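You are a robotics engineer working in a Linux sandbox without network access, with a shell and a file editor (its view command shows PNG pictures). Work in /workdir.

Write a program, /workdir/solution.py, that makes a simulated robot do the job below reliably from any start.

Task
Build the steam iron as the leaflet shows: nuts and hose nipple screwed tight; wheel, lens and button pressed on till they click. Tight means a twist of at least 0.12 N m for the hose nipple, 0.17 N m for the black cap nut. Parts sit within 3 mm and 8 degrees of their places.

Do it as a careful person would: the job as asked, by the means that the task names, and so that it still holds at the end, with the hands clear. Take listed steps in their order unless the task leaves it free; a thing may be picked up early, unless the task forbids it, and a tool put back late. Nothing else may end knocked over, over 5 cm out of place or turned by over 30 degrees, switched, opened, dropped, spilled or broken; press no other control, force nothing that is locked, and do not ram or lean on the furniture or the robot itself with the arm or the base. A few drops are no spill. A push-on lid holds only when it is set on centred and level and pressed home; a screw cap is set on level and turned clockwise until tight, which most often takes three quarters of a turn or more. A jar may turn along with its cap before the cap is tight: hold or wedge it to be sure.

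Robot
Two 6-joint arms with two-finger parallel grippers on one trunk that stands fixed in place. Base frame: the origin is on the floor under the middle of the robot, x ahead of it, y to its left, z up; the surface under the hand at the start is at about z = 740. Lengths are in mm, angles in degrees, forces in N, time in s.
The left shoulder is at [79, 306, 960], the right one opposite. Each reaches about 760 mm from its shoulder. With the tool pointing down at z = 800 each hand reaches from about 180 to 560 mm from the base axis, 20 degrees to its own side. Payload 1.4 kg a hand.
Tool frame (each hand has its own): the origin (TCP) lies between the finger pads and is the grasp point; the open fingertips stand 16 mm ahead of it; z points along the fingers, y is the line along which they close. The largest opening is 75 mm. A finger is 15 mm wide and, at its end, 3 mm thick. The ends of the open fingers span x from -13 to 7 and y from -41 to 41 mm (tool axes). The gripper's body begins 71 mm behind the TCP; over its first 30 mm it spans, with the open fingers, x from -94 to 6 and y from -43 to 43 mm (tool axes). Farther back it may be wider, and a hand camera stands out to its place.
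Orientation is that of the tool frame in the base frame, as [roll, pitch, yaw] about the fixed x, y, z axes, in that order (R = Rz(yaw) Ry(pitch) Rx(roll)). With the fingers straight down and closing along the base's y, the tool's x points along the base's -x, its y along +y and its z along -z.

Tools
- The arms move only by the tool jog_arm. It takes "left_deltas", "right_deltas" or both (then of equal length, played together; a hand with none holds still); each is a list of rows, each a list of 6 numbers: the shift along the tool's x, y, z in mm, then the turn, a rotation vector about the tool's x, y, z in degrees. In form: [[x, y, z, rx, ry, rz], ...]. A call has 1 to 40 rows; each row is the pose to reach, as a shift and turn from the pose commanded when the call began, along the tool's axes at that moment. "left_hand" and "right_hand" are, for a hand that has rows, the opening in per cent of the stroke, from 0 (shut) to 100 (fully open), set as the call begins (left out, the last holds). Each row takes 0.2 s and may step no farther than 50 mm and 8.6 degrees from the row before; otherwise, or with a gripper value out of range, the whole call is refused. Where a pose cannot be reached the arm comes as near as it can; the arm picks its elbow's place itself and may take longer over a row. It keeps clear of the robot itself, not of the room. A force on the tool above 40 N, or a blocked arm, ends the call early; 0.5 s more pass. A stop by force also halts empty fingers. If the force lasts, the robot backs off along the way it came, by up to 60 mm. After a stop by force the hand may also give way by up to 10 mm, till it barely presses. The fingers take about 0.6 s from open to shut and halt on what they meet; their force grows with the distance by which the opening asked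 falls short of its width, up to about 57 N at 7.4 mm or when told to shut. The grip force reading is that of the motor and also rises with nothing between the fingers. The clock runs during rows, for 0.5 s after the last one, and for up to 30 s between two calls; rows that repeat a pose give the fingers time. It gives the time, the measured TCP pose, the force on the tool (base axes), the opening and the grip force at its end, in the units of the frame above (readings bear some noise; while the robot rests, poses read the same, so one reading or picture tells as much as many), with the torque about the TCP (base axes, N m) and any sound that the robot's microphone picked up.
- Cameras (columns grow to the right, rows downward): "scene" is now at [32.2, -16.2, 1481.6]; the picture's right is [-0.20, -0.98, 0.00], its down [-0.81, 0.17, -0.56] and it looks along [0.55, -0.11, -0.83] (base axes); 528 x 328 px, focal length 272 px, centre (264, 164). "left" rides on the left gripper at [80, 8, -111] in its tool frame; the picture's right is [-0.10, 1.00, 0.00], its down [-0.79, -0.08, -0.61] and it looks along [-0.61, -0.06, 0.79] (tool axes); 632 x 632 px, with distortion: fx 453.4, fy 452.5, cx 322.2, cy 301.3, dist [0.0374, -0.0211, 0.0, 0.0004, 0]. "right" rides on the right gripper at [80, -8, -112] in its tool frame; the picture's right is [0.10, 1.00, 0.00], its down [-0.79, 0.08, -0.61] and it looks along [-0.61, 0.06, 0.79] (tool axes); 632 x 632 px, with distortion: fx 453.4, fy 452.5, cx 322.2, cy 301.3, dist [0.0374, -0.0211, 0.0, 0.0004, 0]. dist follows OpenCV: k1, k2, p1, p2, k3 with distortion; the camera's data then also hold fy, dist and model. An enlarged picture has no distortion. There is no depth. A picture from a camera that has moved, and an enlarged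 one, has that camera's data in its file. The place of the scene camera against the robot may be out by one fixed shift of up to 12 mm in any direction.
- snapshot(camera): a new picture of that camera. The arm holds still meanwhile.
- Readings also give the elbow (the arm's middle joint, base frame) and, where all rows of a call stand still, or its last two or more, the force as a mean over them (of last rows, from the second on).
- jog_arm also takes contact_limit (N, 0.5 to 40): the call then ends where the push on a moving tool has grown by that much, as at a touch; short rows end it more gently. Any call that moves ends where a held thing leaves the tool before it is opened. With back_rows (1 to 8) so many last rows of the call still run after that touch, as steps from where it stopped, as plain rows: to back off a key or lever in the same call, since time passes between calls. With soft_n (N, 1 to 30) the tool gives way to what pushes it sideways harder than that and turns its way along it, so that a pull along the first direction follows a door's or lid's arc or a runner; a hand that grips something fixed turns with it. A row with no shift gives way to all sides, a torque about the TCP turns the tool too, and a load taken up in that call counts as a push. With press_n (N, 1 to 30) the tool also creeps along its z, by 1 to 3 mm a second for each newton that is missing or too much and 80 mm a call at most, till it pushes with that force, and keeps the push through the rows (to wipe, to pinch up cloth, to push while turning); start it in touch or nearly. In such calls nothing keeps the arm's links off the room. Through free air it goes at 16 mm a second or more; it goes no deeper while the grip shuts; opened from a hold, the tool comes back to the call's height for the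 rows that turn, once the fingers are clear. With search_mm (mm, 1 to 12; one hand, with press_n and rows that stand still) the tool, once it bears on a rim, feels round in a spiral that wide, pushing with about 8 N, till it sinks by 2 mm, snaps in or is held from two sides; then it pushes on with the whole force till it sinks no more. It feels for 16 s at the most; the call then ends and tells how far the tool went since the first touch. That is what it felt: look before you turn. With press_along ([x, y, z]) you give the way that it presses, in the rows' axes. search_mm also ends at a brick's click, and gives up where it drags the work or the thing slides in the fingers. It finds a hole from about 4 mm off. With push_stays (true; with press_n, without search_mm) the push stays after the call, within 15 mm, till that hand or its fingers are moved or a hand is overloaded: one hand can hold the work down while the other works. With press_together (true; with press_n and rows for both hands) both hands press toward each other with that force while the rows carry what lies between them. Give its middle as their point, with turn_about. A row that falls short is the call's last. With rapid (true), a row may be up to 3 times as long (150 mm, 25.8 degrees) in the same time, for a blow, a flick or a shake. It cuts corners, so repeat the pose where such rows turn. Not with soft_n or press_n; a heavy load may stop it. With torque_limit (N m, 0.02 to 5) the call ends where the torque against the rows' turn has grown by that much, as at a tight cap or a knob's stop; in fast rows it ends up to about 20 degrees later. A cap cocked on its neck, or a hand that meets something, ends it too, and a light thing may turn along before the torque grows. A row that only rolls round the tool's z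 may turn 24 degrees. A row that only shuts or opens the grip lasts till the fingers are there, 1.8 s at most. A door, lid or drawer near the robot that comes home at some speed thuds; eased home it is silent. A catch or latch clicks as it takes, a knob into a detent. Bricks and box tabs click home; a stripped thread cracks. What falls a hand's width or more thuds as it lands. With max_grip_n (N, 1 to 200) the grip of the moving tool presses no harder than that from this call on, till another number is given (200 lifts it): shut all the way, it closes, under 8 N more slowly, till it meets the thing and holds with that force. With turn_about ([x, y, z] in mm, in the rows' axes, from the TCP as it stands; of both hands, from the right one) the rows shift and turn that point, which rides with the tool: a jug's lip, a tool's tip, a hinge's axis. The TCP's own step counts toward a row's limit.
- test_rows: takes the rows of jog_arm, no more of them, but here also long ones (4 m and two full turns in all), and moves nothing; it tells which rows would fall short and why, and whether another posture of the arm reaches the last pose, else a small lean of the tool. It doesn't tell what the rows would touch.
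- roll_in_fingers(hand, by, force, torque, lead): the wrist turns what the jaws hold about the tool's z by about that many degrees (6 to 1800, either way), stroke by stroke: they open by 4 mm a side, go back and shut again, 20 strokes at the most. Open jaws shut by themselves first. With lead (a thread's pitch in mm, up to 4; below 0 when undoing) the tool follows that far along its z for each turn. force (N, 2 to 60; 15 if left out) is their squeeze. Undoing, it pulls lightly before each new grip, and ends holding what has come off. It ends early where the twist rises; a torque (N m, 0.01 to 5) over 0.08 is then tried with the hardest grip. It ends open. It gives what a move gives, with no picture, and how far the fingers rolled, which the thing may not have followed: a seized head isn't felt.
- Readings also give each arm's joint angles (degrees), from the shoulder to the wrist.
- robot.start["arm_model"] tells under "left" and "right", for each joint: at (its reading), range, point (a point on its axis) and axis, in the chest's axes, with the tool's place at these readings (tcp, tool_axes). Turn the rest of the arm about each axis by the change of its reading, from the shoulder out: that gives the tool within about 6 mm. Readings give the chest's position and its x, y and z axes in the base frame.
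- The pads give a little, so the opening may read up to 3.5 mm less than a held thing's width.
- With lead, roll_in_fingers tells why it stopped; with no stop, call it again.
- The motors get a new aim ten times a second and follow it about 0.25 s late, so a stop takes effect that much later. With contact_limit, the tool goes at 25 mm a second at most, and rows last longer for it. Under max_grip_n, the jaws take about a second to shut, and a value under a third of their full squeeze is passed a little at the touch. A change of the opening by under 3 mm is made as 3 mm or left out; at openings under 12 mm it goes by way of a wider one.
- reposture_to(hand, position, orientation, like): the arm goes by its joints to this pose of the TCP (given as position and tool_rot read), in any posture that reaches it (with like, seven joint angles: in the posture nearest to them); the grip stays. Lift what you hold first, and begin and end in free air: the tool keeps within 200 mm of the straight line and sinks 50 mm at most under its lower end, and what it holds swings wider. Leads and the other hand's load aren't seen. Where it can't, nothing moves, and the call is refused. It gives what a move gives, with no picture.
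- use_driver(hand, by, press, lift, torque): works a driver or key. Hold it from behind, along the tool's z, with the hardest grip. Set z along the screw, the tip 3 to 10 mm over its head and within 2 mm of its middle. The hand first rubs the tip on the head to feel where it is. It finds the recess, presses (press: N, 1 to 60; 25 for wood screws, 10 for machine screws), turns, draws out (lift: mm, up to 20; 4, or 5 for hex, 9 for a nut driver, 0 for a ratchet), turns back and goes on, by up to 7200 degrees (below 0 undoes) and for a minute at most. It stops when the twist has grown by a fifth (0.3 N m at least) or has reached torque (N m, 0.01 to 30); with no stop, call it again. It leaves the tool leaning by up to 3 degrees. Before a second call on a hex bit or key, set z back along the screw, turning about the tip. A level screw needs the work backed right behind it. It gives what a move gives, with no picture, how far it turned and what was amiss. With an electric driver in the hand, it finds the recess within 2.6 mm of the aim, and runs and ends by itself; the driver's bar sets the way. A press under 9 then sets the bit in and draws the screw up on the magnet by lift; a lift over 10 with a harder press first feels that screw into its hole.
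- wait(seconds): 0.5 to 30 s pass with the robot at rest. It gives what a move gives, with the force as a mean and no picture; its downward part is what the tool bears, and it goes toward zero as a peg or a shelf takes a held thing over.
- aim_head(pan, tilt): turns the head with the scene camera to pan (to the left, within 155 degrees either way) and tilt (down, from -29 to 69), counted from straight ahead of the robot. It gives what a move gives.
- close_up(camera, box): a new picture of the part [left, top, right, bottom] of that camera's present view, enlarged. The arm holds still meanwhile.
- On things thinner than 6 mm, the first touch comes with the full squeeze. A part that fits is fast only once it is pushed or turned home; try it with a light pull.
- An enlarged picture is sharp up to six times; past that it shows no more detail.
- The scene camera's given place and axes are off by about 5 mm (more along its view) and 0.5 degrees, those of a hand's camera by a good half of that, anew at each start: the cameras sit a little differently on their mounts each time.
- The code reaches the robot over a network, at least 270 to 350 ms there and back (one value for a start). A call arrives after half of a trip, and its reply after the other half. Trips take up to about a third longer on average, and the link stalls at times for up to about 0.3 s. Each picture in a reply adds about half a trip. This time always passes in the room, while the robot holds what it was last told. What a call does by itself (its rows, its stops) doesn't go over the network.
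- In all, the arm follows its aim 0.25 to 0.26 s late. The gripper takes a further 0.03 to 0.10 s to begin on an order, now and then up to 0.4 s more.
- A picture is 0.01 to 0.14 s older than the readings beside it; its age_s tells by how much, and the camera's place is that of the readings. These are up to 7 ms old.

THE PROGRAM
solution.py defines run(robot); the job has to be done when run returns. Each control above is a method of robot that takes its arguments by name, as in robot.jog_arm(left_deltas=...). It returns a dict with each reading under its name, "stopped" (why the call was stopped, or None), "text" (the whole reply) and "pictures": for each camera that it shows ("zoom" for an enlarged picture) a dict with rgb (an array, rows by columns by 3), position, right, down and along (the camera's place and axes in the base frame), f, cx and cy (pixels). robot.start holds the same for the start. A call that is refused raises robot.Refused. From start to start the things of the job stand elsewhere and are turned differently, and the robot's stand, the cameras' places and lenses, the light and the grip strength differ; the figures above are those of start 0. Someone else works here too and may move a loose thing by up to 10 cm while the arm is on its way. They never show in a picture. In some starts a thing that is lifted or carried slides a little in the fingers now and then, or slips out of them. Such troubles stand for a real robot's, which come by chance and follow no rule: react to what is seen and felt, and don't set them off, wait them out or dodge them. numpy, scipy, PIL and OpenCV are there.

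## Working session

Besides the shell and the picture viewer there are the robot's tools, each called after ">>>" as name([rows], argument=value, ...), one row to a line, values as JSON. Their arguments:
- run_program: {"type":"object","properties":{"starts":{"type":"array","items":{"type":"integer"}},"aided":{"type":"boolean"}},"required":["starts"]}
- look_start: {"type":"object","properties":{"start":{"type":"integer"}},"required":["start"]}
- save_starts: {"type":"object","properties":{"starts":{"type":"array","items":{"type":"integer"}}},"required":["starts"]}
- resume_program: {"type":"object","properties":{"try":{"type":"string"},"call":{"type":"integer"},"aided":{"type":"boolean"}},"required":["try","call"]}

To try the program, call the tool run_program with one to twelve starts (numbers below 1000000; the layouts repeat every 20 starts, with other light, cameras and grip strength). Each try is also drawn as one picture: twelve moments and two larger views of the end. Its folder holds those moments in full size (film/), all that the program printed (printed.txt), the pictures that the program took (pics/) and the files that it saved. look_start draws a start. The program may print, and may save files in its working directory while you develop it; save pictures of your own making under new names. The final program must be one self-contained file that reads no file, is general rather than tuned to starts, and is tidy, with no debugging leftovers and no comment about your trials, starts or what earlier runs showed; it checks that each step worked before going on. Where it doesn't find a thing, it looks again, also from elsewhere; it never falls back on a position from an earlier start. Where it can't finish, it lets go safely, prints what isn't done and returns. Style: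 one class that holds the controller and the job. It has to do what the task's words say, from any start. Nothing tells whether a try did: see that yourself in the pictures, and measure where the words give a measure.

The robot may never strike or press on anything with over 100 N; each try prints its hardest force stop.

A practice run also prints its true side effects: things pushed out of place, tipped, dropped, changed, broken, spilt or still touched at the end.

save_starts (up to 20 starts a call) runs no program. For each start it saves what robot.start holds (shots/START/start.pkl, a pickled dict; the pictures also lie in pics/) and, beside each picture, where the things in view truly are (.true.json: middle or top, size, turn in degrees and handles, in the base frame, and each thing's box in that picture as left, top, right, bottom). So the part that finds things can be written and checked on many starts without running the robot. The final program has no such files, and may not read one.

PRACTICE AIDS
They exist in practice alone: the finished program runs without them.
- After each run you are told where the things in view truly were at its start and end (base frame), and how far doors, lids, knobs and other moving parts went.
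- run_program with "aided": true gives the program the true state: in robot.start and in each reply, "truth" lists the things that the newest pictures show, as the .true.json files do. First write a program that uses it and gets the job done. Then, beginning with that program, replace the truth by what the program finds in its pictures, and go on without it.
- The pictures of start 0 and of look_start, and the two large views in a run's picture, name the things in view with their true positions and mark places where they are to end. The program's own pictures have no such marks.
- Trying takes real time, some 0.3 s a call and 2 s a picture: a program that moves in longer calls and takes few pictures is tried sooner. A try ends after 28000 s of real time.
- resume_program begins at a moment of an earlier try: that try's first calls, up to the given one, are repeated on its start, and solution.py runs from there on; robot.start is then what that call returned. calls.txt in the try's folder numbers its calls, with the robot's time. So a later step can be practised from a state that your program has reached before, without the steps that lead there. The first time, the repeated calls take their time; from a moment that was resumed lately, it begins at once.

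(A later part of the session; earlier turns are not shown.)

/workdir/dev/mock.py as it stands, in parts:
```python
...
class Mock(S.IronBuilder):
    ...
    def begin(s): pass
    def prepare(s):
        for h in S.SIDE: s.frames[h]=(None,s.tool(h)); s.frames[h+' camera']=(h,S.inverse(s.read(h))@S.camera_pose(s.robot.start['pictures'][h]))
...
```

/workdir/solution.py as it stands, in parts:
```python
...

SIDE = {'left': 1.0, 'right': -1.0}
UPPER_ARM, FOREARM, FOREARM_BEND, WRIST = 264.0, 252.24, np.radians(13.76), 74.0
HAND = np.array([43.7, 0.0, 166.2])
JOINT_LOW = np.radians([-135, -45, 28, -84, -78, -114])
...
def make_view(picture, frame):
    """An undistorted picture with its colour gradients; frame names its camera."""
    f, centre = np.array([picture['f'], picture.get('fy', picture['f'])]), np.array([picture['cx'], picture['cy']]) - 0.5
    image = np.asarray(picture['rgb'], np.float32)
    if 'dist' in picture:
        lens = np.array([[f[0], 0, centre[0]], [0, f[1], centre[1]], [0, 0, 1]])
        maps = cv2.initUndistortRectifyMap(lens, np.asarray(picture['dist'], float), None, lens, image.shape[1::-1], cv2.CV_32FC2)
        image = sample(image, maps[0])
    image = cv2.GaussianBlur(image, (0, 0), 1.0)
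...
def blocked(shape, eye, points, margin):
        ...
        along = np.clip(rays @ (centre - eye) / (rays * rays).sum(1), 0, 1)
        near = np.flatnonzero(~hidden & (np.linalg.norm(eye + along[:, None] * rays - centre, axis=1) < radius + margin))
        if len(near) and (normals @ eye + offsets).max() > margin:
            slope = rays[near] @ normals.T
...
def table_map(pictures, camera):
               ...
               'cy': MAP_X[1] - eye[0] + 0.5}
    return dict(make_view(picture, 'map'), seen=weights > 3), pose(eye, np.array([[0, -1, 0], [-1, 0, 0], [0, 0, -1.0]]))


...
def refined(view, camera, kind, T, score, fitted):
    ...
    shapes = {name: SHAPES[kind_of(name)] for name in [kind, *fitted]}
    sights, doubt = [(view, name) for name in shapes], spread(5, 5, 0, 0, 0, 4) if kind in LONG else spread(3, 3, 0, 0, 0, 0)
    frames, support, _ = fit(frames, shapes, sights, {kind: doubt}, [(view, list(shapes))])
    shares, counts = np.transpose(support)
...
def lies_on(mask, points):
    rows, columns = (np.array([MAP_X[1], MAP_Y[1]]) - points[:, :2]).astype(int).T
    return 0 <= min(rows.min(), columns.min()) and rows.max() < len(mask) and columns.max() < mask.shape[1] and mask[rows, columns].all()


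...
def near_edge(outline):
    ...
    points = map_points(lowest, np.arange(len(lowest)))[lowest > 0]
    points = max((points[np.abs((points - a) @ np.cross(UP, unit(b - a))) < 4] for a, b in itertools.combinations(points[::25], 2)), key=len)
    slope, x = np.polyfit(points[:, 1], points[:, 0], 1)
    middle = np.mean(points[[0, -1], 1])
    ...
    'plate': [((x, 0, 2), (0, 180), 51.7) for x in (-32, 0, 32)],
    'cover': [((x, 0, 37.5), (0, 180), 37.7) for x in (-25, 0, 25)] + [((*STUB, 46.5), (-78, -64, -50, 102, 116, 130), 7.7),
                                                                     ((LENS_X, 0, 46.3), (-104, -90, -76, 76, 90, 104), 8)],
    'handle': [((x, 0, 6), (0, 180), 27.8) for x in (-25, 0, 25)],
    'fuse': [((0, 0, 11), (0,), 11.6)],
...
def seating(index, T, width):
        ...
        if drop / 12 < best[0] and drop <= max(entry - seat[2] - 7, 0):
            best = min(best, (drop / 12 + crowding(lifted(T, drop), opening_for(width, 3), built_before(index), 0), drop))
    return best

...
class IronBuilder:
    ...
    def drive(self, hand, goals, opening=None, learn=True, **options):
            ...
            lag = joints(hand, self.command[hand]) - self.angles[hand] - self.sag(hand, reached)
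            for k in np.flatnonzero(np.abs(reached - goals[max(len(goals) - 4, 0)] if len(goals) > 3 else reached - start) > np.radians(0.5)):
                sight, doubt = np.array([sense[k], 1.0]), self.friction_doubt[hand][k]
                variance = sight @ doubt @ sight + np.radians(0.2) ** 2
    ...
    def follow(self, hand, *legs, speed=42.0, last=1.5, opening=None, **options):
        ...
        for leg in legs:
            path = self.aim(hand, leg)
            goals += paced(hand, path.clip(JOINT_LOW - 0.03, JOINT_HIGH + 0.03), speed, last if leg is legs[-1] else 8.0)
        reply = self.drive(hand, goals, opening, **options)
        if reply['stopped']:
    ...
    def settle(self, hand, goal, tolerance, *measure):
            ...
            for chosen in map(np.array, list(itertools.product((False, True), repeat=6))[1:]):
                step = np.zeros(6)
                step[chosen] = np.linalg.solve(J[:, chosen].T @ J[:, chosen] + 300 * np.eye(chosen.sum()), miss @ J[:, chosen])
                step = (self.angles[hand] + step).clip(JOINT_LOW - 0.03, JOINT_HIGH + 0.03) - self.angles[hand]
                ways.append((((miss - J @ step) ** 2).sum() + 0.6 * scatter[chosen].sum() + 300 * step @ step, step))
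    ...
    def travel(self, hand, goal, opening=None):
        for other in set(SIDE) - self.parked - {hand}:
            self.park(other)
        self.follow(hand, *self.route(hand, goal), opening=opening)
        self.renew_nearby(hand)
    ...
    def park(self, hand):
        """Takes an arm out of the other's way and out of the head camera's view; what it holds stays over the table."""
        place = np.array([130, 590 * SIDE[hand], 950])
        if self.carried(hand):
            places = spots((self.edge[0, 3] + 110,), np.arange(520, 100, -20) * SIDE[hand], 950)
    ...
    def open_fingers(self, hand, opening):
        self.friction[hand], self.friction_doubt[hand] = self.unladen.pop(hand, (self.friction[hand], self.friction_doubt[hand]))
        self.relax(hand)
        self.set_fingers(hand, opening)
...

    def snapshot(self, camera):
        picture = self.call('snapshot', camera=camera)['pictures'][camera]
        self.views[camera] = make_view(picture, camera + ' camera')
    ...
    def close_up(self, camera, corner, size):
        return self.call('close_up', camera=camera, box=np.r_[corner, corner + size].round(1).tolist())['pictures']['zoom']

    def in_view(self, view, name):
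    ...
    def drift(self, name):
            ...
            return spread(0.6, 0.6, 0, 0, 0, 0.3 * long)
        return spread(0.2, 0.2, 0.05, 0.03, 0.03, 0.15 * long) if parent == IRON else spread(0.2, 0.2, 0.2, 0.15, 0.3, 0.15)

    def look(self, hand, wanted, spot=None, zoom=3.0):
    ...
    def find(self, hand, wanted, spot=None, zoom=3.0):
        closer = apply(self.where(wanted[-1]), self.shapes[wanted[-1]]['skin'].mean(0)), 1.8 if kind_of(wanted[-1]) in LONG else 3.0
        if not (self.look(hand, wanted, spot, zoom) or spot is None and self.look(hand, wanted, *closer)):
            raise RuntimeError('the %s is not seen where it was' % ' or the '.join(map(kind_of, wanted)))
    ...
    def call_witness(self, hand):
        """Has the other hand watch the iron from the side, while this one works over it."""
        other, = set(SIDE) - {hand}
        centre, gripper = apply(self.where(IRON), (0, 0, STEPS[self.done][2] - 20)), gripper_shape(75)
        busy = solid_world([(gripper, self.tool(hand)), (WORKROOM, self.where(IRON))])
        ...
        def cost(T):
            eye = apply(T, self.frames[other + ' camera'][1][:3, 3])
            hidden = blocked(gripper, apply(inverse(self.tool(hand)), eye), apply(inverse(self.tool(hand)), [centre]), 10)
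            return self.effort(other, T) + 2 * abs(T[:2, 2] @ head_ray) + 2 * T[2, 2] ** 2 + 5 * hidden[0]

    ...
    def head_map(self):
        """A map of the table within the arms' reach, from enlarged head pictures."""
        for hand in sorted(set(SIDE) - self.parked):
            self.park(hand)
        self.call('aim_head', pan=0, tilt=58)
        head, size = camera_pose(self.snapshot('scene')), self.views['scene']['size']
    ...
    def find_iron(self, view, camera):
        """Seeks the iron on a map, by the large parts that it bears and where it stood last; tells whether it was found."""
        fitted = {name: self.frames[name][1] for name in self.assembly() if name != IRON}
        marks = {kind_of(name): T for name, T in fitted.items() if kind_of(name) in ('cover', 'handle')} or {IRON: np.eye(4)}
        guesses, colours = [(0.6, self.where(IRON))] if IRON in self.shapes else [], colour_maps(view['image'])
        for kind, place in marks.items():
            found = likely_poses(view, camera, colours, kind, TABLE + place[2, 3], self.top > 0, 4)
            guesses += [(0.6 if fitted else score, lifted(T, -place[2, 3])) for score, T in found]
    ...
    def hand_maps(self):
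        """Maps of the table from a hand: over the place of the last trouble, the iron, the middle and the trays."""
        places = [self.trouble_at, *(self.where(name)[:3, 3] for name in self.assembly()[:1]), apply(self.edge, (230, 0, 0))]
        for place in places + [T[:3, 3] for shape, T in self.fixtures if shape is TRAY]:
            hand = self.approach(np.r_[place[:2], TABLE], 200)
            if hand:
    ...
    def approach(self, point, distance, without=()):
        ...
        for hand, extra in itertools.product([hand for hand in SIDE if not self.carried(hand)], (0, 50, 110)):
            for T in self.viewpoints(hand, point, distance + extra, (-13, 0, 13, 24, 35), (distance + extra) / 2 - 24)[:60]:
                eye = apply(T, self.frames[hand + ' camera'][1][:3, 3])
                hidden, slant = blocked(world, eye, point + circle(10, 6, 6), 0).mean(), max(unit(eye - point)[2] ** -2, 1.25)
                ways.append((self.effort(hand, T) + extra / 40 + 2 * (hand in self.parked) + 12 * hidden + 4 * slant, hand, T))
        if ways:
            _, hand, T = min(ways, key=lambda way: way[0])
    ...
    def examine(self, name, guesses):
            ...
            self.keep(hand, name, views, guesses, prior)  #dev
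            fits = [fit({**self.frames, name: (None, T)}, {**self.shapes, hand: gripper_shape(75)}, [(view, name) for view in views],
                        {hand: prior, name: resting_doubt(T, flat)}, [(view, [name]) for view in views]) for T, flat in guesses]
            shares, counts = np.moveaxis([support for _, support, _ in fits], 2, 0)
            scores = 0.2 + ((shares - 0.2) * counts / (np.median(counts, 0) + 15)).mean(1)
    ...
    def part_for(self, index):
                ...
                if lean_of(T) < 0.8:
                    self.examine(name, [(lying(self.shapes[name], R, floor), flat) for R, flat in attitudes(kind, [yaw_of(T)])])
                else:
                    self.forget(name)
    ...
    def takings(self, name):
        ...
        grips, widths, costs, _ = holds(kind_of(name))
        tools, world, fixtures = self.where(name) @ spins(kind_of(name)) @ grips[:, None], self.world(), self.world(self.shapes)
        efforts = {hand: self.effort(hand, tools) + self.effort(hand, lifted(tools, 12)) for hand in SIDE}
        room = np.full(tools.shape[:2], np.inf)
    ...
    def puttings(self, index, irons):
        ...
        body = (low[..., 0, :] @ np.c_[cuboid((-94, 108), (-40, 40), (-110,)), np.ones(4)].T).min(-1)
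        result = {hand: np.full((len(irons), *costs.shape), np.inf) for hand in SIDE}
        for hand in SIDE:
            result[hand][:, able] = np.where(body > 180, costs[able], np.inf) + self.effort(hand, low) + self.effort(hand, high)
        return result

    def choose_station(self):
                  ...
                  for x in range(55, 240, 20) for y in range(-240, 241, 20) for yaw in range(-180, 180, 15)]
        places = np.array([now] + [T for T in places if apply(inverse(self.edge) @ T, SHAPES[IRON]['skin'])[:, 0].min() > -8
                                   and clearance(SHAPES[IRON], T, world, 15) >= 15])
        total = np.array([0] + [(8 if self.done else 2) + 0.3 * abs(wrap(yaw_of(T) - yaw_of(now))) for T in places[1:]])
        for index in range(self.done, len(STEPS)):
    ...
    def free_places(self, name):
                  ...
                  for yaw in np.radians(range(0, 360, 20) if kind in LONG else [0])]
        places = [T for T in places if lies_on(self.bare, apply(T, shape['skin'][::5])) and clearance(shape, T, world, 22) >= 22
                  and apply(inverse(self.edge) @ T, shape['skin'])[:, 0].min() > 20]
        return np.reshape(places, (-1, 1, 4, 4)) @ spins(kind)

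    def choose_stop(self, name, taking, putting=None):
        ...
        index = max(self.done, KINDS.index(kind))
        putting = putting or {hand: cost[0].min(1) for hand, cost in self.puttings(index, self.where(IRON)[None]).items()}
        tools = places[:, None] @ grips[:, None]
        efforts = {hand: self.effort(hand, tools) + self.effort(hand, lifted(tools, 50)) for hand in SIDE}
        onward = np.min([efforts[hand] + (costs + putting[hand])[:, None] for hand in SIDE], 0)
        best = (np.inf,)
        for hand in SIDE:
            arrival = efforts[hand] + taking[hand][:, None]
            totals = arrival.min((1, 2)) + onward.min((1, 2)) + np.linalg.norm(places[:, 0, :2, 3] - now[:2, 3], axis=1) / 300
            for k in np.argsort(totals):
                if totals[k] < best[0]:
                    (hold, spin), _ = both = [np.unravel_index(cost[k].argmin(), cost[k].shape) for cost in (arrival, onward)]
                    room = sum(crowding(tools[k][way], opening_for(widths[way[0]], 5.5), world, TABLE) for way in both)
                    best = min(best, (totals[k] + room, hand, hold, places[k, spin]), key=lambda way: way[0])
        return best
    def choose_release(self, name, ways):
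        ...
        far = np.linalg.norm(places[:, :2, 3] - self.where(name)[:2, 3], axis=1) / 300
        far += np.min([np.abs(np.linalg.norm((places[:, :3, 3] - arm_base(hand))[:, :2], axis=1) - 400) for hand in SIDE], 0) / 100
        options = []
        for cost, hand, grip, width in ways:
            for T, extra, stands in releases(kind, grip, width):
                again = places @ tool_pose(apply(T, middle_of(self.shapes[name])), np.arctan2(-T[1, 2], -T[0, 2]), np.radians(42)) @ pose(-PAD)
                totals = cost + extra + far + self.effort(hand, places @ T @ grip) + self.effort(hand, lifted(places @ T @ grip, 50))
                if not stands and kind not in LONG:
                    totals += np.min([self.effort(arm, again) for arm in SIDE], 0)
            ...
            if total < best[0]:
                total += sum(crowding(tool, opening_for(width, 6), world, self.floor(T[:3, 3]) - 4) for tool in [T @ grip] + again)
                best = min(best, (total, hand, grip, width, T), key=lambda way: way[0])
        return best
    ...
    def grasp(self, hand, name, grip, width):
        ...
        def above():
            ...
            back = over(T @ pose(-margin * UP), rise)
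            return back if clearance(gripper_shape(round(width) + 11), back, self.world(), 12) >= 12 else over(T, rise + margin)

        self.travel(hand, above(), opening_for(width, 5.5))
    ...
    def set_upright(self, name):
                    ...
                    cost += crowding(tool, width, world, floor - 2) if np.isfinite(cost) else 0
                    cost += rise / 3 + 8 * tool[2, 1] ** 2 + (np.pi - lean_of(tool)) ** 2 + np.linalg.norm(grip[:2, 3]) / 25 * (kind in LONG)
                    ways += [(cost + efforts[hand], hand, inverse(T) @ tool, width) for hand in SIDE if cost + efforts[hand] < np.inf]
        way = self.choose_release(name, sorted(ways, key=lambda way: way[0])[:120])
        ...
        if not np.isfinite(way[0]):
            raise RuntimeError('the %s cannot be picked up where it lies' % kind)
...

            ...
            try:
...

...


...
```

```bash
cd /workdir; cat > /tmp/e2.py <<'EOF'
import sys; sys.path.insert(0,'/tmp')
from ed import *
B='/workdir/src/b_shapes.py'; D='/workdir/src/d_gripper.py'; E='/workdir/src/e_parts.py'; R='/workdir/src/g_rescue.py'
sub(B, """    skin = np.vstack(skin)
""", """    skin = np.vstack(skin)
    skin = skin[np.unique(np.round(skin / 3), axis=0, return_index=True)[1]]
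""")
sub(B, "'skin': skin[np.unique(np.round(skin / 3), axis=0, return_index=True)[1]], 'margin': 0.6}", "'skin': skin, 'margin': 0.6}")
sub(B, """def join(*shapes, margin=0.6):""", """def join(*shapes):""")
sub(B, "dict(joined, margin=margin, **{", "dict(joined, margin=0.6, **{")
sub(V, """    f, centre = np.array([picture['f'], picture.get('fy', picture['f'])]), np.array([picture['cx'], picture['cy']]) - 0.5
""", """    f = np.array([picture['f'], picture.get('fy', picture['f'])])
    centre = np.array([picture['cx'], picture['cy']]) - 0.5
""")
sub(V, """        maps = cv2.initUndistortRectifyMap(lens, np.asarray(picture['dist'], float), None, lens, image.shape[1::-1], cv2.CV_32FC2)
""", """        distortion = np.asarray(picture['dist'], float)
        maps = cv2.initUndistortRectifyMap(lens, distortion, None, lens, image.shape[1::-1], cv2.CV_32FC2)
""")
sub(V, """        near = np.flatnonzero(~hidden & (np.linalg.norm(eye + along[:, None] * rays - centre, axis=1) < radius + margin))
""", """        passing = np.linalg.norm(eye + along[:, None] * rays - centre, axis=1)
        near = np.flatnonzero(~hidden & (passing < radius + margin))
""")
sub(E, """    pad = mirrored([(-40.5 - 21.3 * np.cos(a), 21.3 * np.sin(a)) for a in np.linspace(0, np.pi / 2, 5)] + [(57.9, 21.3)])
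""", """    bend = [(-40.5 - 21.3 * np.cos(a), 21.3 * np.sin(a)) for a in np.linspace(0, np.pi / 2, 5)]
    pad = mirrored(bend + [(57.9, 21.3)])
""")
sub(E, """    sides = [((s * 11, s * 57.35), (-25.85, 25.85)) for s in (1, -1)] + [((-57.35, 57.35), (s * 12, s * 25.85)) for s in (1, -1)]
""", """    sides = [((s * 11, s * 57.35), (-25.85, 25.85)) for s in (1, -1)]
    sides += [((-57.35, 57.35), (s * 12, s * 25.85)) for s in (1, -1)]
""")
sub(F, """    return dict(make_view(picture, 'map'), seen=weights > 3), pose(eye, np.array([[0, -1, 0], [-1, 0, 0], [0, 0, -1.0]]))
""", """    downward = np.array([[0, -1, 0], [-1, 0, 0], [0, 0, -1.0]])
    return dict(make_view(picture, 'map'), seen=weights > 3), pose(eye, downward)
""")
sub(F, """    sights, doubt = [(view, name) for name in shapes], spread(5, 5, 0, 0, 0, 4) if kind in LONG else spread(3, 3, 0, 0, 0, 0)
""", """    sights = [(view, name) for name in shapes]
    doubt = spread(5, 5, 0, 0, 0, 4) if kind in LONG else spread(3, 3, 0, 0, 0, 0)
""")
sub(F, """    rows, columns = (np.array([MAP_X[1], MAP_Y[1]]) - points[:, :2]).astype(int).T
    return 0 <= min(rows.min(), columns.min()) and rows.max() < len(mask) and columns.max() < mask.shape[1] and mask[rows, columns].all()
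""", """    cells = (np.array([MAP_X[1], MAP_Y[1]]) - points[:, :2]).astype(int)
    return (cells >= 0).all() and (cells < mask.shape).all() and mask[tuple(cells.T)].all()
""")
sub(F, """    points = max((points[np.abs((points - a) @ np.cross(UP, unit(b - a))) < 4] for a, b in itertools.combinations(points[::25], 2)), key=len)
""", """    pairs = itertools.combinations(points[::25], 2)
    points = max((points[np.abs((points - a) @ np.cross(UP, unit(b - a))) < 4] for a, b in pairs), key=len)
""")
sub(G, """    'cover': [((x, 0, 37.5), (0, 180), 37.7) for x in (-25, 0, 25)] + [((*STUB, 46.5), (-78, -64, -50, 102, 116, 130), 7.7),
                                                                     ((LENS_X, 0, 46.3), (-104, -90, -76, 76, 90, 104), 8)],
""", """    'cover': [((x, 0, 37.5), (0, 180), 37.7) for x in (-25, 0, 25)]
    + [((*STUB, 46.5), (-78, -64, -50, 102, 116, 130), 7.7), ((LENS_X, 0, 46.3), (-104, -90, -76, 76, 90, 104), 8)],
""")
sub(G, """            best = min(best, (drop / 12 + crowding(lifted(T, drop), opening_for(width, 3), built_before(index), 0), drop))
""", """            cost = crowding(lifted(T, drop), opening_for(width, 3), built_before(index), 0)
            best = min(best, (drop / 12 + cost, drop))
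""")
sub(R, """    'plate': [((x, 0, 8), np.eye(3), 51.7, 0) for x in range(-48, 49, 16)] + [((0, y, 8), np.eye(3), 14, 5) for y in (-19, 19)],
""", """    'plate': [((x, 0, 8), np.eye(3), 51.7, 0) for x in range(-48, 49, 16)]
    + [((0, y, 8), np.eye(3), 14, 5) for y in (-19, 19)],
""")
sub(R, """    options = [(share * 0.7 * tipping, 6 * share ** 2, True) for share in (0, 0.33, 0.67, 1)] * bool(kind in LONG or abs(grip[2, 1]) < 0.5)
""", """    options = []
    if kind in LONG or abs(grip[2, 1]) < 0.5:
        options += [(share * 0.7 * tipping, 6 * share ** 2, True) for share in (0, 0.33, 0.67, 1)]
""")
sub(H, """            for k in np.flatnonzero(np.abs(reached - goals[max(len(goals) - 4, 0)] if len(goals) > 3 else reached - start) > np.radians(0.5)):
""", """            earlier = goals[-4] if len(goals) > 3 else start
            for k in np.flatnonzero(np.abs(reached - earlier) > np.radians(0.5)):
""")
sub(H, """            path = self.aim(hand, leg)
            goals += paced(hand, path.clip(JOINT_LOW - 0.03, JOINT_HIGH + 0.03), speed, last if leg is legs[-1] else 8.0)
""", """            path = self.aim(hand, leg).clip(JOINT_LOW - 0.03, JOINT_HIGH + 0.03)
            goals += paced(hand, path, speed, last if leg is legs[-1] else 8.0)
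""")
sub(H, """                step = np.zeros(6)
                step[chosen] = np.linalg.solve(J[:, chosen].T @ J[:, chosen] + 300 * np.eye(chosen.sum()), miss @ J[:, chosen])
""", """                step, part = np.zeros(6), J[:, chosen]
                step[chosen] = np.linalg.solve(part.T @ part + 300 * np.eye(chosen.sum()), miss @ part)
""")
sub(H, """        self.friction[hand], self.friction_doubt[hand] = self.unladen.pop(hand, (self.friction[hand], self.friction_doubt[hand]))
""", """        if hand in self.unladen:
            self.friction[hand], self.friction_doubt[hand] = self.unladen.pop(hand)
""")
sub(H, """        return self.call('close_up', camera=camera, box=np.r_[corner, corner + size].round(1).tolist())['pictures']['zoom']
""", """        box = np.r_[corner, corner + size].round(1).tolist()
        return self.call('close_up', camera=camera, box=box)['pictures']['zoom']
""")
sub(H, """        return spread(0.2, 0.2, 0.05, 0.03, 0.03, 0.15 * long) if parent == IRON else spread(0.2, 0.2, 0.2, 0.15, 0.3, 0.15)
""", """        if parent == IRON:
            return spread(0.2, 0.2, 0.05, 0.03, 0.03, 0.15 * long)
        return spread(0.2, 0.2, 0.2, 0.15, 0.3, 0.15)
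""")
sub(H, """        closer = apply(self.where(wanted[-1]), self.shapes[wanted[-1]]['skin'].mean(0)), 1.8 if kind_of(wanted[-1]) in LONG else 3.0
""", """        \"\"\"Looks, and if need be looks closer; it is a setback if the wanted bodies are not found.\"\"\"
        last = wanted[-1]
        closer = apply(self.where(last), self.shapes[last]['skin'].mean(0)), 1.8 if kind_of(last) in LONG else 3.0
""")
sub(H, """            hidden = blocked(gripper, apply(inverse(self.tool(hand)), eye), apply(inverse(self.tool(hand)), [centre]), 10)
""", """            back = inverse(self.tool(hand))
            hidden = blocked(gripper, apply(back, eye), apply(back, [centre]), 10)
""")
sub(H, """Seeks the iron on a map, by the large parts that it bears and where it stood last; tells whether it was found.""",
       """Seeks the iron on a map, by its large parts and where it stood last; tells whether it was found.""")
sub(H, """        marks = {kind_of(name): T for name, T in fitted.items() if kind_of(name) in ('cover', 'handle')} or {IRON: np.eye(4)}
""", """        marks = {kind_of(name): T for name, T in fitted.items() if kind_of(name) in ('cover', 'handle')}
""")
sub(H, "        for kind, place in marks.items():\n", "        for kind, place in (marks or {IRON: np.eye(4)}).items():\n")
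sub(H, """        places = [self.trouble_at, *(self.where(name)[:3, 3] for name in self.assembly()[:1]), apply(self.edge, (230, 0, 0))]
        for place in places + [T[:3, 3] for shape, T in self.fixtures if shape is TRAY]:
""", """        iron = [self.where(name)[:3, 3] for name in self.assembly()[:1]]
        trays = [T[:3, 3] for shape, T in self.fixtures if shape is TRAY]
        for place in [self.trouble_at, *iron, apply(self.edge, (230, 0, 0)), *trays]:
""")
sub(H, """            for T in self.viewpoints(hand, point, distance + extra, (-13, 0, 13, 24, 35), (distance + extra) / 2 - 24)[:60]:
                eye = apply(T, self.frames[hand + ' camera'][1][:3, 3])
                hidden, slant = blocked(world, eye, point + circle(10, 6, 6), 0).mean(), max(unit(eye - point)[2] ** -2, 1.25)
                ways.append((self.effort(hand, T) + extra / 40 + 2 * (hand in self.parked) + 12 * hidden + 4 * slant, hand, T))
""", """            away = distance + extra
            for T in self.viewpoints(hand, point, away, (-13, 0, 13, 24, 35), away / 2 - 24)[:60]:
                eye = apply(T, self.frames[hand + ' camera'][1][:3, 3])
                hidden = blocked(world, eye, point + circle(10, 6, 6), 0).mean()
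                slant = max(unit(eye - point)[2] ** -2, 1.25)
                cost = self.effort(hand, T) + extra / 40 + 2 * (hand in self.parked) + 12 * hidden + 4 * slant
                ways.append((cost, hand, T))
""")
sub(H, """            fits = [fit({**self.frames, name: (None, T)}, {**self.shapes, hand: gripper_shape(75)}, [(view, name) for view in views],
                        {hand: prior, name: resting_doubt(T, flat)}, [(view, [name]) for view in views]) for T, flat in guesses]
""", """            shapes, sights = {**self.shapes, hand: gripper_shape(75)}, [(view, name) for view in views]
            fits = [fit({**self.frames, name: (None, T)}, shapes, sights, {hand: prior, name: resting_doubt(T, flat)},
                        [(view, [name]) for view in views]) for T, flat in guesses]
""")
sub(H, """                    self.examine(name, [(lying(self.shapes[name], R, floor), flat) for R, flat in attitudes(kind, [yaw_of(T)])])
""", """                    guesses = [(lying(self.shapes[name], R, floor), flat) for R, flat in attitudes(kind, [yaw_of(T)])]
                    self.examine(name, guesses)
""")
sub(H, """        tools, world, fixtures = self.where(name) @ spins(kind_of(name)) @ grips[:, None], self.world(), self.world(self.shapes)
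""", """        tools = self.where(name) @ spins(kind_of(name)) @ grips[:, None]
        world, fixtures = self.world(), self.world(self.shapes)
""")
sub(H, """        result = {hand: np.full((len(irons), *costs.shape), np.inf) for hand in SIDE}
        for hand in SIDE:
            result[hand][:, able] = np.where(body > 180, costs[able], np.inf) + self.effort(hand, low) + self.effort(hand, high)
""", """        allowed = np.where(body > 180, costs[able], np.inf)
        result = {hand: np.full((len(irons), *costs.shape), np.inf) for hand in SIDE}
        for hand in SIDE:
            result[hand][:, able] = allowed + self.effort(hand, low) + self.effort(hand, high)
""")
sub(H, """        places = np.array([now] + [T for T in places if apply(inverse(self.edge) @ T, SHAPES[IRON]['skin'])[:, 0].min() > -8
                                   and clearance(SHAPES[IRON], T, world, 15) >= 15])
""", """        places = [T for T in places if apply(inverse(self.edge) @ T, SHAPES[IRON]['skin'])[:, 0].min() > -8]
        places = np.array([now] + [T for T in places if clearance(SHAPES[IRON], T, world, 15) >= 15])
""")
sub(H, """        places = [T for T in places if lies_on(self.bare, apply(T, shape['skin'][::5])) and clearance(shape, T, world, 22) >= 22
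                  and apply(inverse(self.edge) @ T, shape['skin'])[:, 0].min() > 20]
""", """        places = [T for T in places if lies_on(self.bare, apply(T, shape['skin'][::5]))
                  and clearance(shape, T, world, 22) >= 22
                  and apply(inverse(self.edge) @ T, shape['skin'])[:, 0].min() > 20]
""")
sub(H, """        putting = putting or {hand: cost[0].min(1) for hand, cost in self.puttings(index, self.where(IRON)[None]).items()}
""", """        if putting is None:
            putting = {hand: cost[0].min(1) for hand, cost in self.puttings(index, self.where(IRON)[None]).items()}
""")
sub(H, """        best = (np.inf,)
        for hand in SIDE:
            arrival = efforts[hand] + taking[hand][:, None]
            totals = arrival.min((1, 2)) + onward.min((1, 2)) + np.linalg.norm(places[:, 0, :2, 3] - now[:2, 3], axis=1) / 300
""", """        best, far = (np.inf,), np.linalg.norm(places[:, 0, :2, 3] - now[:2, 3], axis=1) / 300
        for hand in SIDE:
            arrival = efforts[hand] + taking[hand][:, None]
            totals = arrival.min((1, 2)) + onward.min((1, 2)) + far
""")
sub(H, """                    (hold, spin), _ = both = [np.unravel_index(cost[k].argmin(), cost[k].shape) for cost in (arrival, onward)]
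""", """                    both = [np.unravel_index(cost[k].argmin(), cost[k].shape) for cost in (arrival, onward)]
                    hold, spin = both[0]
""")
sub(H, """        far += np.min([np.abs(np.linalg.norm((places[:, :3, 3] - arm_base(hand))[:, :2], axis=1) - 400) for hand in SIDE], 0) / 100
""", """        radii = np.array([np.linalg.norm((places[:, :3, 3] - arm_base(hand))[:, :2], axis=1) for hand in SIDE])
        far += np.abs(radii - 400).min(0) / 100
""")
sub(H, """                again = places @ tool_pose(apply(T, middle_of(self.shapes[name])), np.arctan2(-T[1, 2], -T[0, 2]), np.radians(42)) @ pose(-PAD)
                totals = cost + extra + far + self.effort(hand, places @ T @ grip) + self.effort(hand, lifted(places @ T @ grip, 50))
""", """                middle, tools = apply(T, middle_of(self.shapes[name])), places @ T @ grip
                again = places @ tool_pose(middle, np.arctan2(-T[1, 2], -T[0, 2]), np.radians(42)) @ pose(-PAD)
                totals = cost + extra + far + self.effort(hand, tools) + self.effort(hand, lifted(tools, 50))
""")
sub(H, """                total += sum(crowding(tool, opening_for(width, 6), world, self.floor(T[:3, 3]) - 4) for tool in [T @ grip] + again)
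""", """                floor = self.floor(T[:3, 3]) - 4
                total += sum(crowding(tool, opening_for(width, 6), world, floor) for tool in [T @ grip] + again)
""")
sub(H, """            return back if clearance(gripper_shape(round(width) + 11), back, self.world(), 12) >= 12 else over(T, rise + margin)
""", """            room = clearance(gripper_shape(round(width) + 11), back, self.world(), 12)
            return back if room >= 12 else over(T, rise + margin)
""")
sub(H, """                    cost += rise / 3 + 8 * tool[2, 1] ** 2 + (np.pi - lean_of(tool)) ** 2 + np.linalg.norm(grip[:2, 3]) / 25 * (kind in LONG)
                    ways += [(cost + efforts[hand], hand, inverse(T) @ tool, width) for hand in SIDE if cost + efforts[hand] < np.inf]
""", """                    cost += rise / 3 + 8 * tool[2, 1] ** 2 + (np.pi - lean_of(tool)) ** 2
                    cost += np.linalg.norm(grip[:2, 3]) / 25 * (kind in LONG)
                    ways += [(cost + efforts[hand], hand, inverse(T) @ tool, width)
                             for hand in SIDE if cost + efforts[hand] < np.inf]
""")
sub(H, """            T = level(self.where(name)[:3, 3] + shift + UP * height, inward) @ pose(R=turn(1, -np.radians(pitch))) @ pose((-LOOP_X, 0, 0))
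""", """            loop = level(self.where(name)[:3, 3] + shift + UP * height, inward)
            T = loop @ pose(R=turn(1, -np.radians(pitch))) @ pose((-LOOP_X, 0, 0))
""")
sub(H, """        draws = [draw for draw in draws if all(clearance(self.shapes[name], pose(share * draw) @ self.where(name), world, 2) >= 2
                                               for share in np.linspace(0.1, 1, 10))]
        draw = min(draws, key=lambda draw: np.linalg.norm(self.where(name)[:3, 3] + draw - arm_base(hand)), default=None)
""", """        now = self.where(name)
        draws = [draw for draw in draws if all(clearance(self.shapes[name], pose(share * draw) @ now, world, 2) >= 2
                                               for share in np.linspace(0.1, 1, 10))]
        draw = min(draws, key=lambda draw: np.linalg.norm(now[:3, 3] + draw - arm_base(hand)), default=None)
""")
sub(H, """            for share, turning in itertools.product((1, 0.75, 0.5, 0.3), (swing, swing - np.copysign(2 * np.pi, swing))):
""", """            turnings = (swing, swing - np.copysign(2 * np.pi, swing))
            for share, turning in itertools.product((1, 0.75, 0.5, 0.3), turnings):
""")
sub(H, """                        ways.append((costs.min() + 14 * (1 - share) + abs(turning) + lift / 25, hand, costs.argmin(), lift, path))
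""", """                        cost = costs.min() + 14 * (1 - share) + abs(turning) + lift / 25
                        ways.append((cost, hand, costs.argmin(), lift, path))
""")
sub(H, """            ways.append((planned[spin] + cost + min(self.effort(hand, iron @ T), 10) - 2 * (spin == present), spin, drop))
""", """            cost += planned[spin] + min(self.effort(hand, iron @ T), 10) - 2 * (spin == present)
            ways.append((cost, spin, drop))
""")
sub(H, """            return self.where(IRON) @ pose(self.seat() + (*shift, height)) @ spins(kind)[spin] @ inverse(self.frames[name][1])
""", """            place = self.where(IRON) @ pose(self.seat() + (*shift, height)) @ spins(kind)[spin]
            return place @ inverse(self.frames[name][1])
""")
sub(H, """            if ending in ('snap', 'push') and np.linalg.norm(self.offsets(name)[0, :2]) < 1 and self.height(name) < way_in + 2:
""", """            centred = np.linalg.norm(self.offsets(name)[0, :2]) < 1 and self.height(name) < way_in + 2
            if ending in ('snap', 'push') and centred:
""")
sub(H, """        doubt = spread(0.6, 0.6, 0.7 if STEPS[self.done][3] in ('lay', 'slide') else 1.5, 0.2, 0.2, 0.6 * (kind_of(name) in LONG))
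""", """        depth = 0.7 if STEPS[self.done][3] in ('lay', 'slide') else 1.5
        doubt = spread(0.6, 0.6, depth, 0.2, 0.2, 0.6 * (kind_of(name) in LONG))
""")
sub(H, """                    self.hold, way = None, self.choose_release(name, [(0, hand, inverse(self.frames[name][1]), self.width(hand))])
""", """                    self.hold = None
                    way = self.choose_release(name, [(0, hand, inverse(self.frames[name][1]), self.width(hand))])
""")
sub(H, """        for action in (self.free_hands, self.put_aside, *(functools.partial(self.park, hand) for hand in sorted(set(SIDE) - self.parked))):
""", """        parkings = [functools.partial(self.park, hand) for hand in sorted(set(SIDE) - self.parked)]
        for action in (self.free_hands, self.put_aside, *parkings):
""")
EOF
python3 /tmp/e2.py; grep -n "margin=" src/*.py
cat > dev/wrap.py <<'EOF'
import ast, io, sys, tokenize, glob
def wrap(text):
    lines=text.split('\n')
    toks=list(tokenize.generate_tokens(io.StringIO(text).readline))
    for n,l in enumerate(lines,1):
        if len(l)<=120 or l.endswith('#dev'): continue
        stack=[]; best=None; prev=None
        for t in toks:
            if t.start[0]>n: break
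            if t.start[0]==n and stack and prev is not None and prev.end[0]==n:
                rank=None
                if t.string=='for': rank=0
                elif prev.string==',' and not stack[-1][2]: rank=1
                elif t.string in('if','and','or'): rank=2
                elif t.string in '+-' and t.string and l[t.start[1]+1]==' ': rank=3
                if rank is not None:
                    a=l[:t.start[1]].rstrip(); b=' '*(stack[-1][1]+1)+l[t.start[1]:]
                    if len(a)<=120 and len(b)<=120:
                        key=(len(stack),rank,-len(a) if rank==1 else len(a))
                        if best is None or key<best[0]: best=(key,a,b)
            if t.type==tokenize.OP and t.string in '([{': stack.append([t.start[0],t.start[1],False])
            elif t.type==tokenize.OP and t.string in ')]}': stack.pop()
            elif stack and t.string in ('for','lambda'): stack[-1][2]=True
            elif stack and t.string in ('in',':'): stack[-1][2]=False
            prev=t
        if best:
            print(best[1]); print(best[2])
            lines[n-1]=best[1]+'\n'+best[2]
        else: print('UNWRAPPED',l)
    new='\n'.join(lines)
    assert ast.dump(ast.parse(new))==ast.dump(ast.parse(text))
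    return new
for f in sorted(glob.glob('/workdir/src/[a-y]_*.py')):
    t=wrap(open(f).read()); open(f,'w').write(t)
EOF
python3 dev/wrap.py; ./mk.sh final; awk 'length>120' solution.py
```

```text
src/b_shapes.py:30:    return dict(joined, margin=0.6, **{key: [x for s in shapes for x in s[key]] for key in ('cones', 'solids', 'hulls')})
src/d_gripper.py:29:    return dict(make_shape(hulls=hulls), skin=np.vstack(hulls), margin=1.0)
    return dict(joined, margin=0.6,
                **{key: [x for s in shapes for x in s[key]] for key in ('cones', 'solids', 'hulls')})
    return {'frame': frame, 'image': image, 'gx': gx, 'gy': gy, 'floor': max(3.0 * noise, 0.8), 'f': f,
            'centre': centre,
        outer = [(6.5, s * (width / 2 + y), z)
                 for y, z in ((22.2, -48), (14.7, -30), (7.2, -12), (5.1, 0), (2.5, 14.5))]
        inner = [(x, s * width / 2, z)
                 for x, z in ((6.5, 14.5), (-4.5, 15.5), (-14, 6), (-22, -5), (-30, -18), (-39, -32))]
    hulls += [cuboid((-94, 6.5), (-width / 2 - 10, width / 2 + 10), (-63, -75)),
              cuboid((-94, 6.5), (-44, 44), (-71, -101)),
    hulls = [corners + np.sign(corners - corners.mean(0)) * flare * np.clip(-corners[:, 2:], 0, 110)
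             for corners in hulls]
    'fuse': lathe([(5.9, 0.6), (5.9, 4), (5.7, 4), (5.7, 16.8), (5.9, 16.8), (5.9, 19.7), (5, 20.9)],
                  creases=(0, 1, 4, 5, 6)),
              'steel': np.vstack([spots((-45, -20), (-32, 32), 35), spots((5, 25, 45), (40,), 35),
                                  spots((-97, -90), (0,), 35)])},
              'ground': np.vstack([spots((-50, 0, 50), (-33, 33), 4), spots((-64, 64), (-20, 20), 4),
                                   spots((0, FUSE_X), (0,), 6)])},
    'element': {'copper': np.vstack([spots((-40, -10, 20, 45), (-28, 28), 6), spots((-62,), (-19, 19), 6),
                                     [(-70, 0, 6)]]),
    'nut': {'dark': np.vstack([circle(7, 18, 6), [(0, 0, 18)]]), 'black': spots((-10,), (-4, 4), 7),
            'ground': halo(11.2, 16)},
GUIDES = {'fuse': 'plate', 'thermostat': 'plate', 'wheel': 'thermostat', 'lens': 'cover', 'nipple': 'cover',
          'button': 'handle'}
    costs = [[seating(index, T, width)[0] if able else np.inf for T in row]
             for row, width, able in zip(tools, widths, firm)]
        options += [(np.radians(90 + over), 20 + (over / 8) ** 2, False)
                    for over in (0, 8, 16) + (30, 38) * (kind in LONG)]
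        up, down = ([self.aloft(hand, T, z) for z in np.linspace(T[2, 3], max(height, T[2, 3]), 20)]
                    for T in (start, goal))
            names = sorted((name for seen_in, name in sights if seen_in is view),
                           key=lambda name: -len(shapes[name]['skin']))
            shares = [share_found(frames, sights, support, name, hand + ' camera' if name in own else None)
                      for name in wanted]
            self.doubts.update({name: left + self.drift(name)
                                for name, left in doubts.items() if name not in {*SIDE, *aside}})
            found = sorted((refined(view, camera, kind, T, score, {}) for score, T in guesses),
                           key=lambda found: -found[0])
            scores += [0.04 * flat + 0.04 * (T[2, 2] > 0.85) - 0.04 * (T[2, 2] < -0.85 and kind in LONG)
                       for T, flat in guesses]
            loose = sorted((name for name in names if self.frames[name][0] is None),
                           key=lambda name: self.where(name)[0, 3])
        return min((total.min(), hand, *np.unravel_index(total.argmin(), total.shape))
                   for hand, total in totals.items())
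        draws = [turn(2, inward + angle)[:, 0] * length
                 for angle in np.radians(range(-30, 31, 10)) for length in range(10, 81, 4)]
2397 solution.py
```

```bash
cd /workdir; cat > /tmp/e3.py <<'EOF'
import sys; sys.path.insert(0,'/tmp')
from ed import *
sub(V, """    return {'frame': frame, 'image': image, 'gx': gx, 'gy': gy, 'floor': max(3.0 * noise, 0.8), 'f': f,
            'centre': centre,
            'size': np.array(image.shape[1::-1])}
""", """    return {'frame': frame, 'image': image, 'gx': gx, 'gy': gy, 'floor': max(3.0 * noise, 0.8),
            'f': f, 'centre': centre, 'size': np.array(image.shape[1::-1])}
""")
sub(H, """        for other in set(SIDE) - self.parked - {hand}:
            self.park(other)
""", """        self.park(OTHER[hand])
""")
sub(H, """        place = np.array([130, 590 * SIDE[hand], 950])
""", """        if hand in self.parked:
            return
        place = np.array([130, 590 * SIDE[hand], 950])
""")
sub(H, """        for hand in sorted(set(SIDE) - self.parked):
            self.park(hand)
""", """        for hand in SIDE:
            self.park(hand)
""")
sub(H, "        other, = set(SIDE) - {hand}\n", "        other = OTHER[hand]\n")
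sub(A, "SIDE = {'left': 1.0, 'right': -1.0}\n", "SIDE = {'left': 1.0, 'right': -1.0}\nOTHER = {'left': 'right', 'right': 'left'}\n")
sub(H, """        parkings = [functools.partial(self.park, hand) for hand in sorted(set(SIDE) - self.parked)]
        for action in (self.free_hands, self.put_aside, *parkings):
""", """        for action in (self.free_hands, self.put_aside, *(functools.partial(self.park, hand) for hand in SIDE)):
""")
sub(H, """    def prepare(self):
        for hand in SIDE:
            self.find_mount(hand)

""", "")
sub(H, """    def snapshot(self, camera):
""", """    def find_mounts(self):
        for hand in SIDE:
            self.find_mount(hand)

    def snapshot(self, camera):
""")
sub(H, "        self.prepare()\n", "        self.find_mounts()\n")
s=open(Z).read().replace('prepare','find_mounts'); open(Z,'w').write(s)
EOF
python3 /tmp/e3.py; grep -n "prepare" dev/*.py | head; sed -i 's/\.prepare(/.find_mounts(/; s/def prepare(/def find_mounts(/' dev/mock.py dev/state.py; ./mk.sh final; tail -42 solution.py
python3 - <<'EOF'
import ast,re,builtins,collections
src=open('/workdir/solution.py').read(); t=ast.parse(src)
defs=[n.name for n in ast.walk(t) if isinstance(n,(ast.FunctionDef,ast.ClassDef))]
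tops=[x.id for n in t.body if isinstance(n,ast.Assign) for tg in n.targets for x in ast.walk(tg) if isinstance(x,ast.Name)]
imps=[(a.asname or a.name) for n in t.body if isinstance(n,(ast.Import,ast.ImportFrom)) for a in n.names]
uses=collections.Counter([n.id for n in ast.walk(t) if isinstance(n,ast.Name) and isinstance(n.ctx,ast.Load)]+[n.attr for n in ast.walk(t) if isinstance(n,ast.Attribute) and isinstance(n.ctx,ast.Load)])
print('unused',[d for d in defs+tops+imps if not uses[d]])
stores={n.id for n in ast.walk(t) if isinstance(n,ast.Name) and isinstance(n.ctx,ast.Store)}|{a.arg for n in ast.walk(t) if isinstance(n,ast.arguments) for a in n.args+n.kwonlyargs+[x for x in (n.vararg,n.kwarg) if x]}|{h.name for h in ast.walk(t) if isinstance(h,ast.ExceptHandler)}
print('undefined',{n.id for n in ast.walk(t) if isinstance(n,ast.Name) and isinstance(n.ctx,ast.Load)}-stores-set(defs)-set(imps)-set(dir(builtins)))
attrs={n.attr for n in ast.walk(t) if isinstance(n,ast.Attribute) and isinstance(n.value,ast.Name) and n.value.id=='self'}
sets={n.attr for n in ast.walk(t) if isinstance(n,ast.Attribute) and isinstance(n.ctx,ast.Store)}
print('undefined attrs',attrs-sets-set(defs)); print('unread attrs',[a for a in sets if not uses[a]])
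for f in ast.walk(t):
    if isinstance(f,ast.FunctionDef):
        st={n.id for n in ast.walk(f) if isinstance(n,ast.Name) and isinstance(n.ctx,ast.Store)}|{a.arg for a in f.args.args}
        ld={n.id for n in ast.walk(f) if isinstance(n,ast.Name) and isinstance(n.ctx,ast.Load)}
        u=st-ld-{'_','self'}
        if u: print('unused local',f.name,u)
import symtable
def walk(s):
    for sym in s.get_symbols():
        if s.get_type()!='module' and sym.is_global() and sym.get_name() not in set(defs+tops+imps)|set(dir(builtins)): print('global?',s.get_name(),sym.get_name())
    for c in s.get_children(): walk(c)
walk(symtable.symtable(src,'s','exec'))
EOF
grep -n "truth\|open(\|pickle\|#dev\|self.log" solution.py; ./mk.sh; dev/m.sh 2 6
```

```text
dev/mock.py:11:    def prepare(s):
2397 solution.py
                    way = self.choose_stop(name, taking)
                if not np.isfinite(way[0]):
                    self.hold = None
                    way = self.choose_release(name, [(0, hand, inverse(self.frames[name][1]), self.width(hand))])
                if np.isfinite(way[0]):
                    self.stop_over(hand, name, way[-1])

    def take_stock(self, setbacks):
        """Empties the hands and finds everything anew; the more setbacks there were, the less is taken on trust."""
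        self.free_hands()
        if setbacks in (3, 5):
            self.doubt_readings()
        if any(map(self.carried, SIDE)):
            self.find_iron(*self.head_map())
            self.put_aside()
        if not any(map(self.carried, SIDE)):
            self.survey()
        if setbacks in (2, 4):
            self.disturbed |= set(names_of(KINDS[self.done])) & set(self.loose())

    def build(self):
        """Goes through the steps; after a setback it takes stock anew and tries again."""
        setbacks, troubles = 0, (RuntimeError, ValueError, LookupError, self.robot.Refused)
        self.find_mounts()
        while self.done < len(STEPS) and setbacks < 7:
            try:
                if setbacks or IRON not in self.shapes:
                    self.take_stock(setbacks)
                self.do_step()
                self.done, setbacks = self.done + 1, 0
            except troubles as trouble:
                print('Setback:', trouble)
                setbacks += 1
        for action in (self.free_hands, self.put_aside, *(functools.partial(self.park, hand) for hand in SIDE)):
            with contextlib.suppress(*troubles):
                action()
        left = KINDS[self.done:]
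        print('Not done: ' + ', '.join(left) if left else 'The iron is built.')


def run(robot):
    IronBuilder(robot).build()
unused ['run', '__init__']
undefined set()
undefined attrs set()
unread attrs []
unused local look {'error'}
2612 solution.py

== 2 [shift 5.5 left 6 30] element:5.7 plate:3.4 fuse:1.7 thermostat:4.9 spacer:0.9 spacer:0.8 cover:4.4 wheel:0.6 lens:0.8 nipple:0.1 post:0.5 post:0.0 handle:0.9 washer:4.5 washer:1.6 nut:0.1 nut:0.1 button:0.8 [The iron is built.] [cpu 25.336134910583496] 
== 6 [shift 6.1 right 750 30] [stop inf ] [stop 15.4 left 6 [540.0, 450.0]] [rake [802.3, 211.1, 740.0] [-52.8, 39.6, 0.0] 6 [(2, 56, 19), (4, 50, 16), (6, 43, 13), (8, 33, 10), (10, 14, 7)] 14] [stop 12.4 left 17 [540.0, -150.0]] element:7.7 plate:5.1 fuse:5.5 thermostat:1.7 spacer:1.8 spacer:4.7 cover:inf [stop 21.2 right 148 [510.0, -630.0]] cover:5.9 wheel:1.9 lens:1.2 nipple:2.5 post:0.5 post:0.0 handle:2.3 washer:1.7 washer:1.2 nut:0.6 nut:3.2 button:1.4 [The iron is built.] [cpu 32.241392374038696] 
```

```bash
cd /workdir; ./mk.sh final; rm -rf src_v8; cp -r src src_v8; cp solution.py dev/final_a.py; md5sum solution.py
```

```text
2397 solution.py
73bd3b8e5cc76caeee20579e11ac7afa  solution.py
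```

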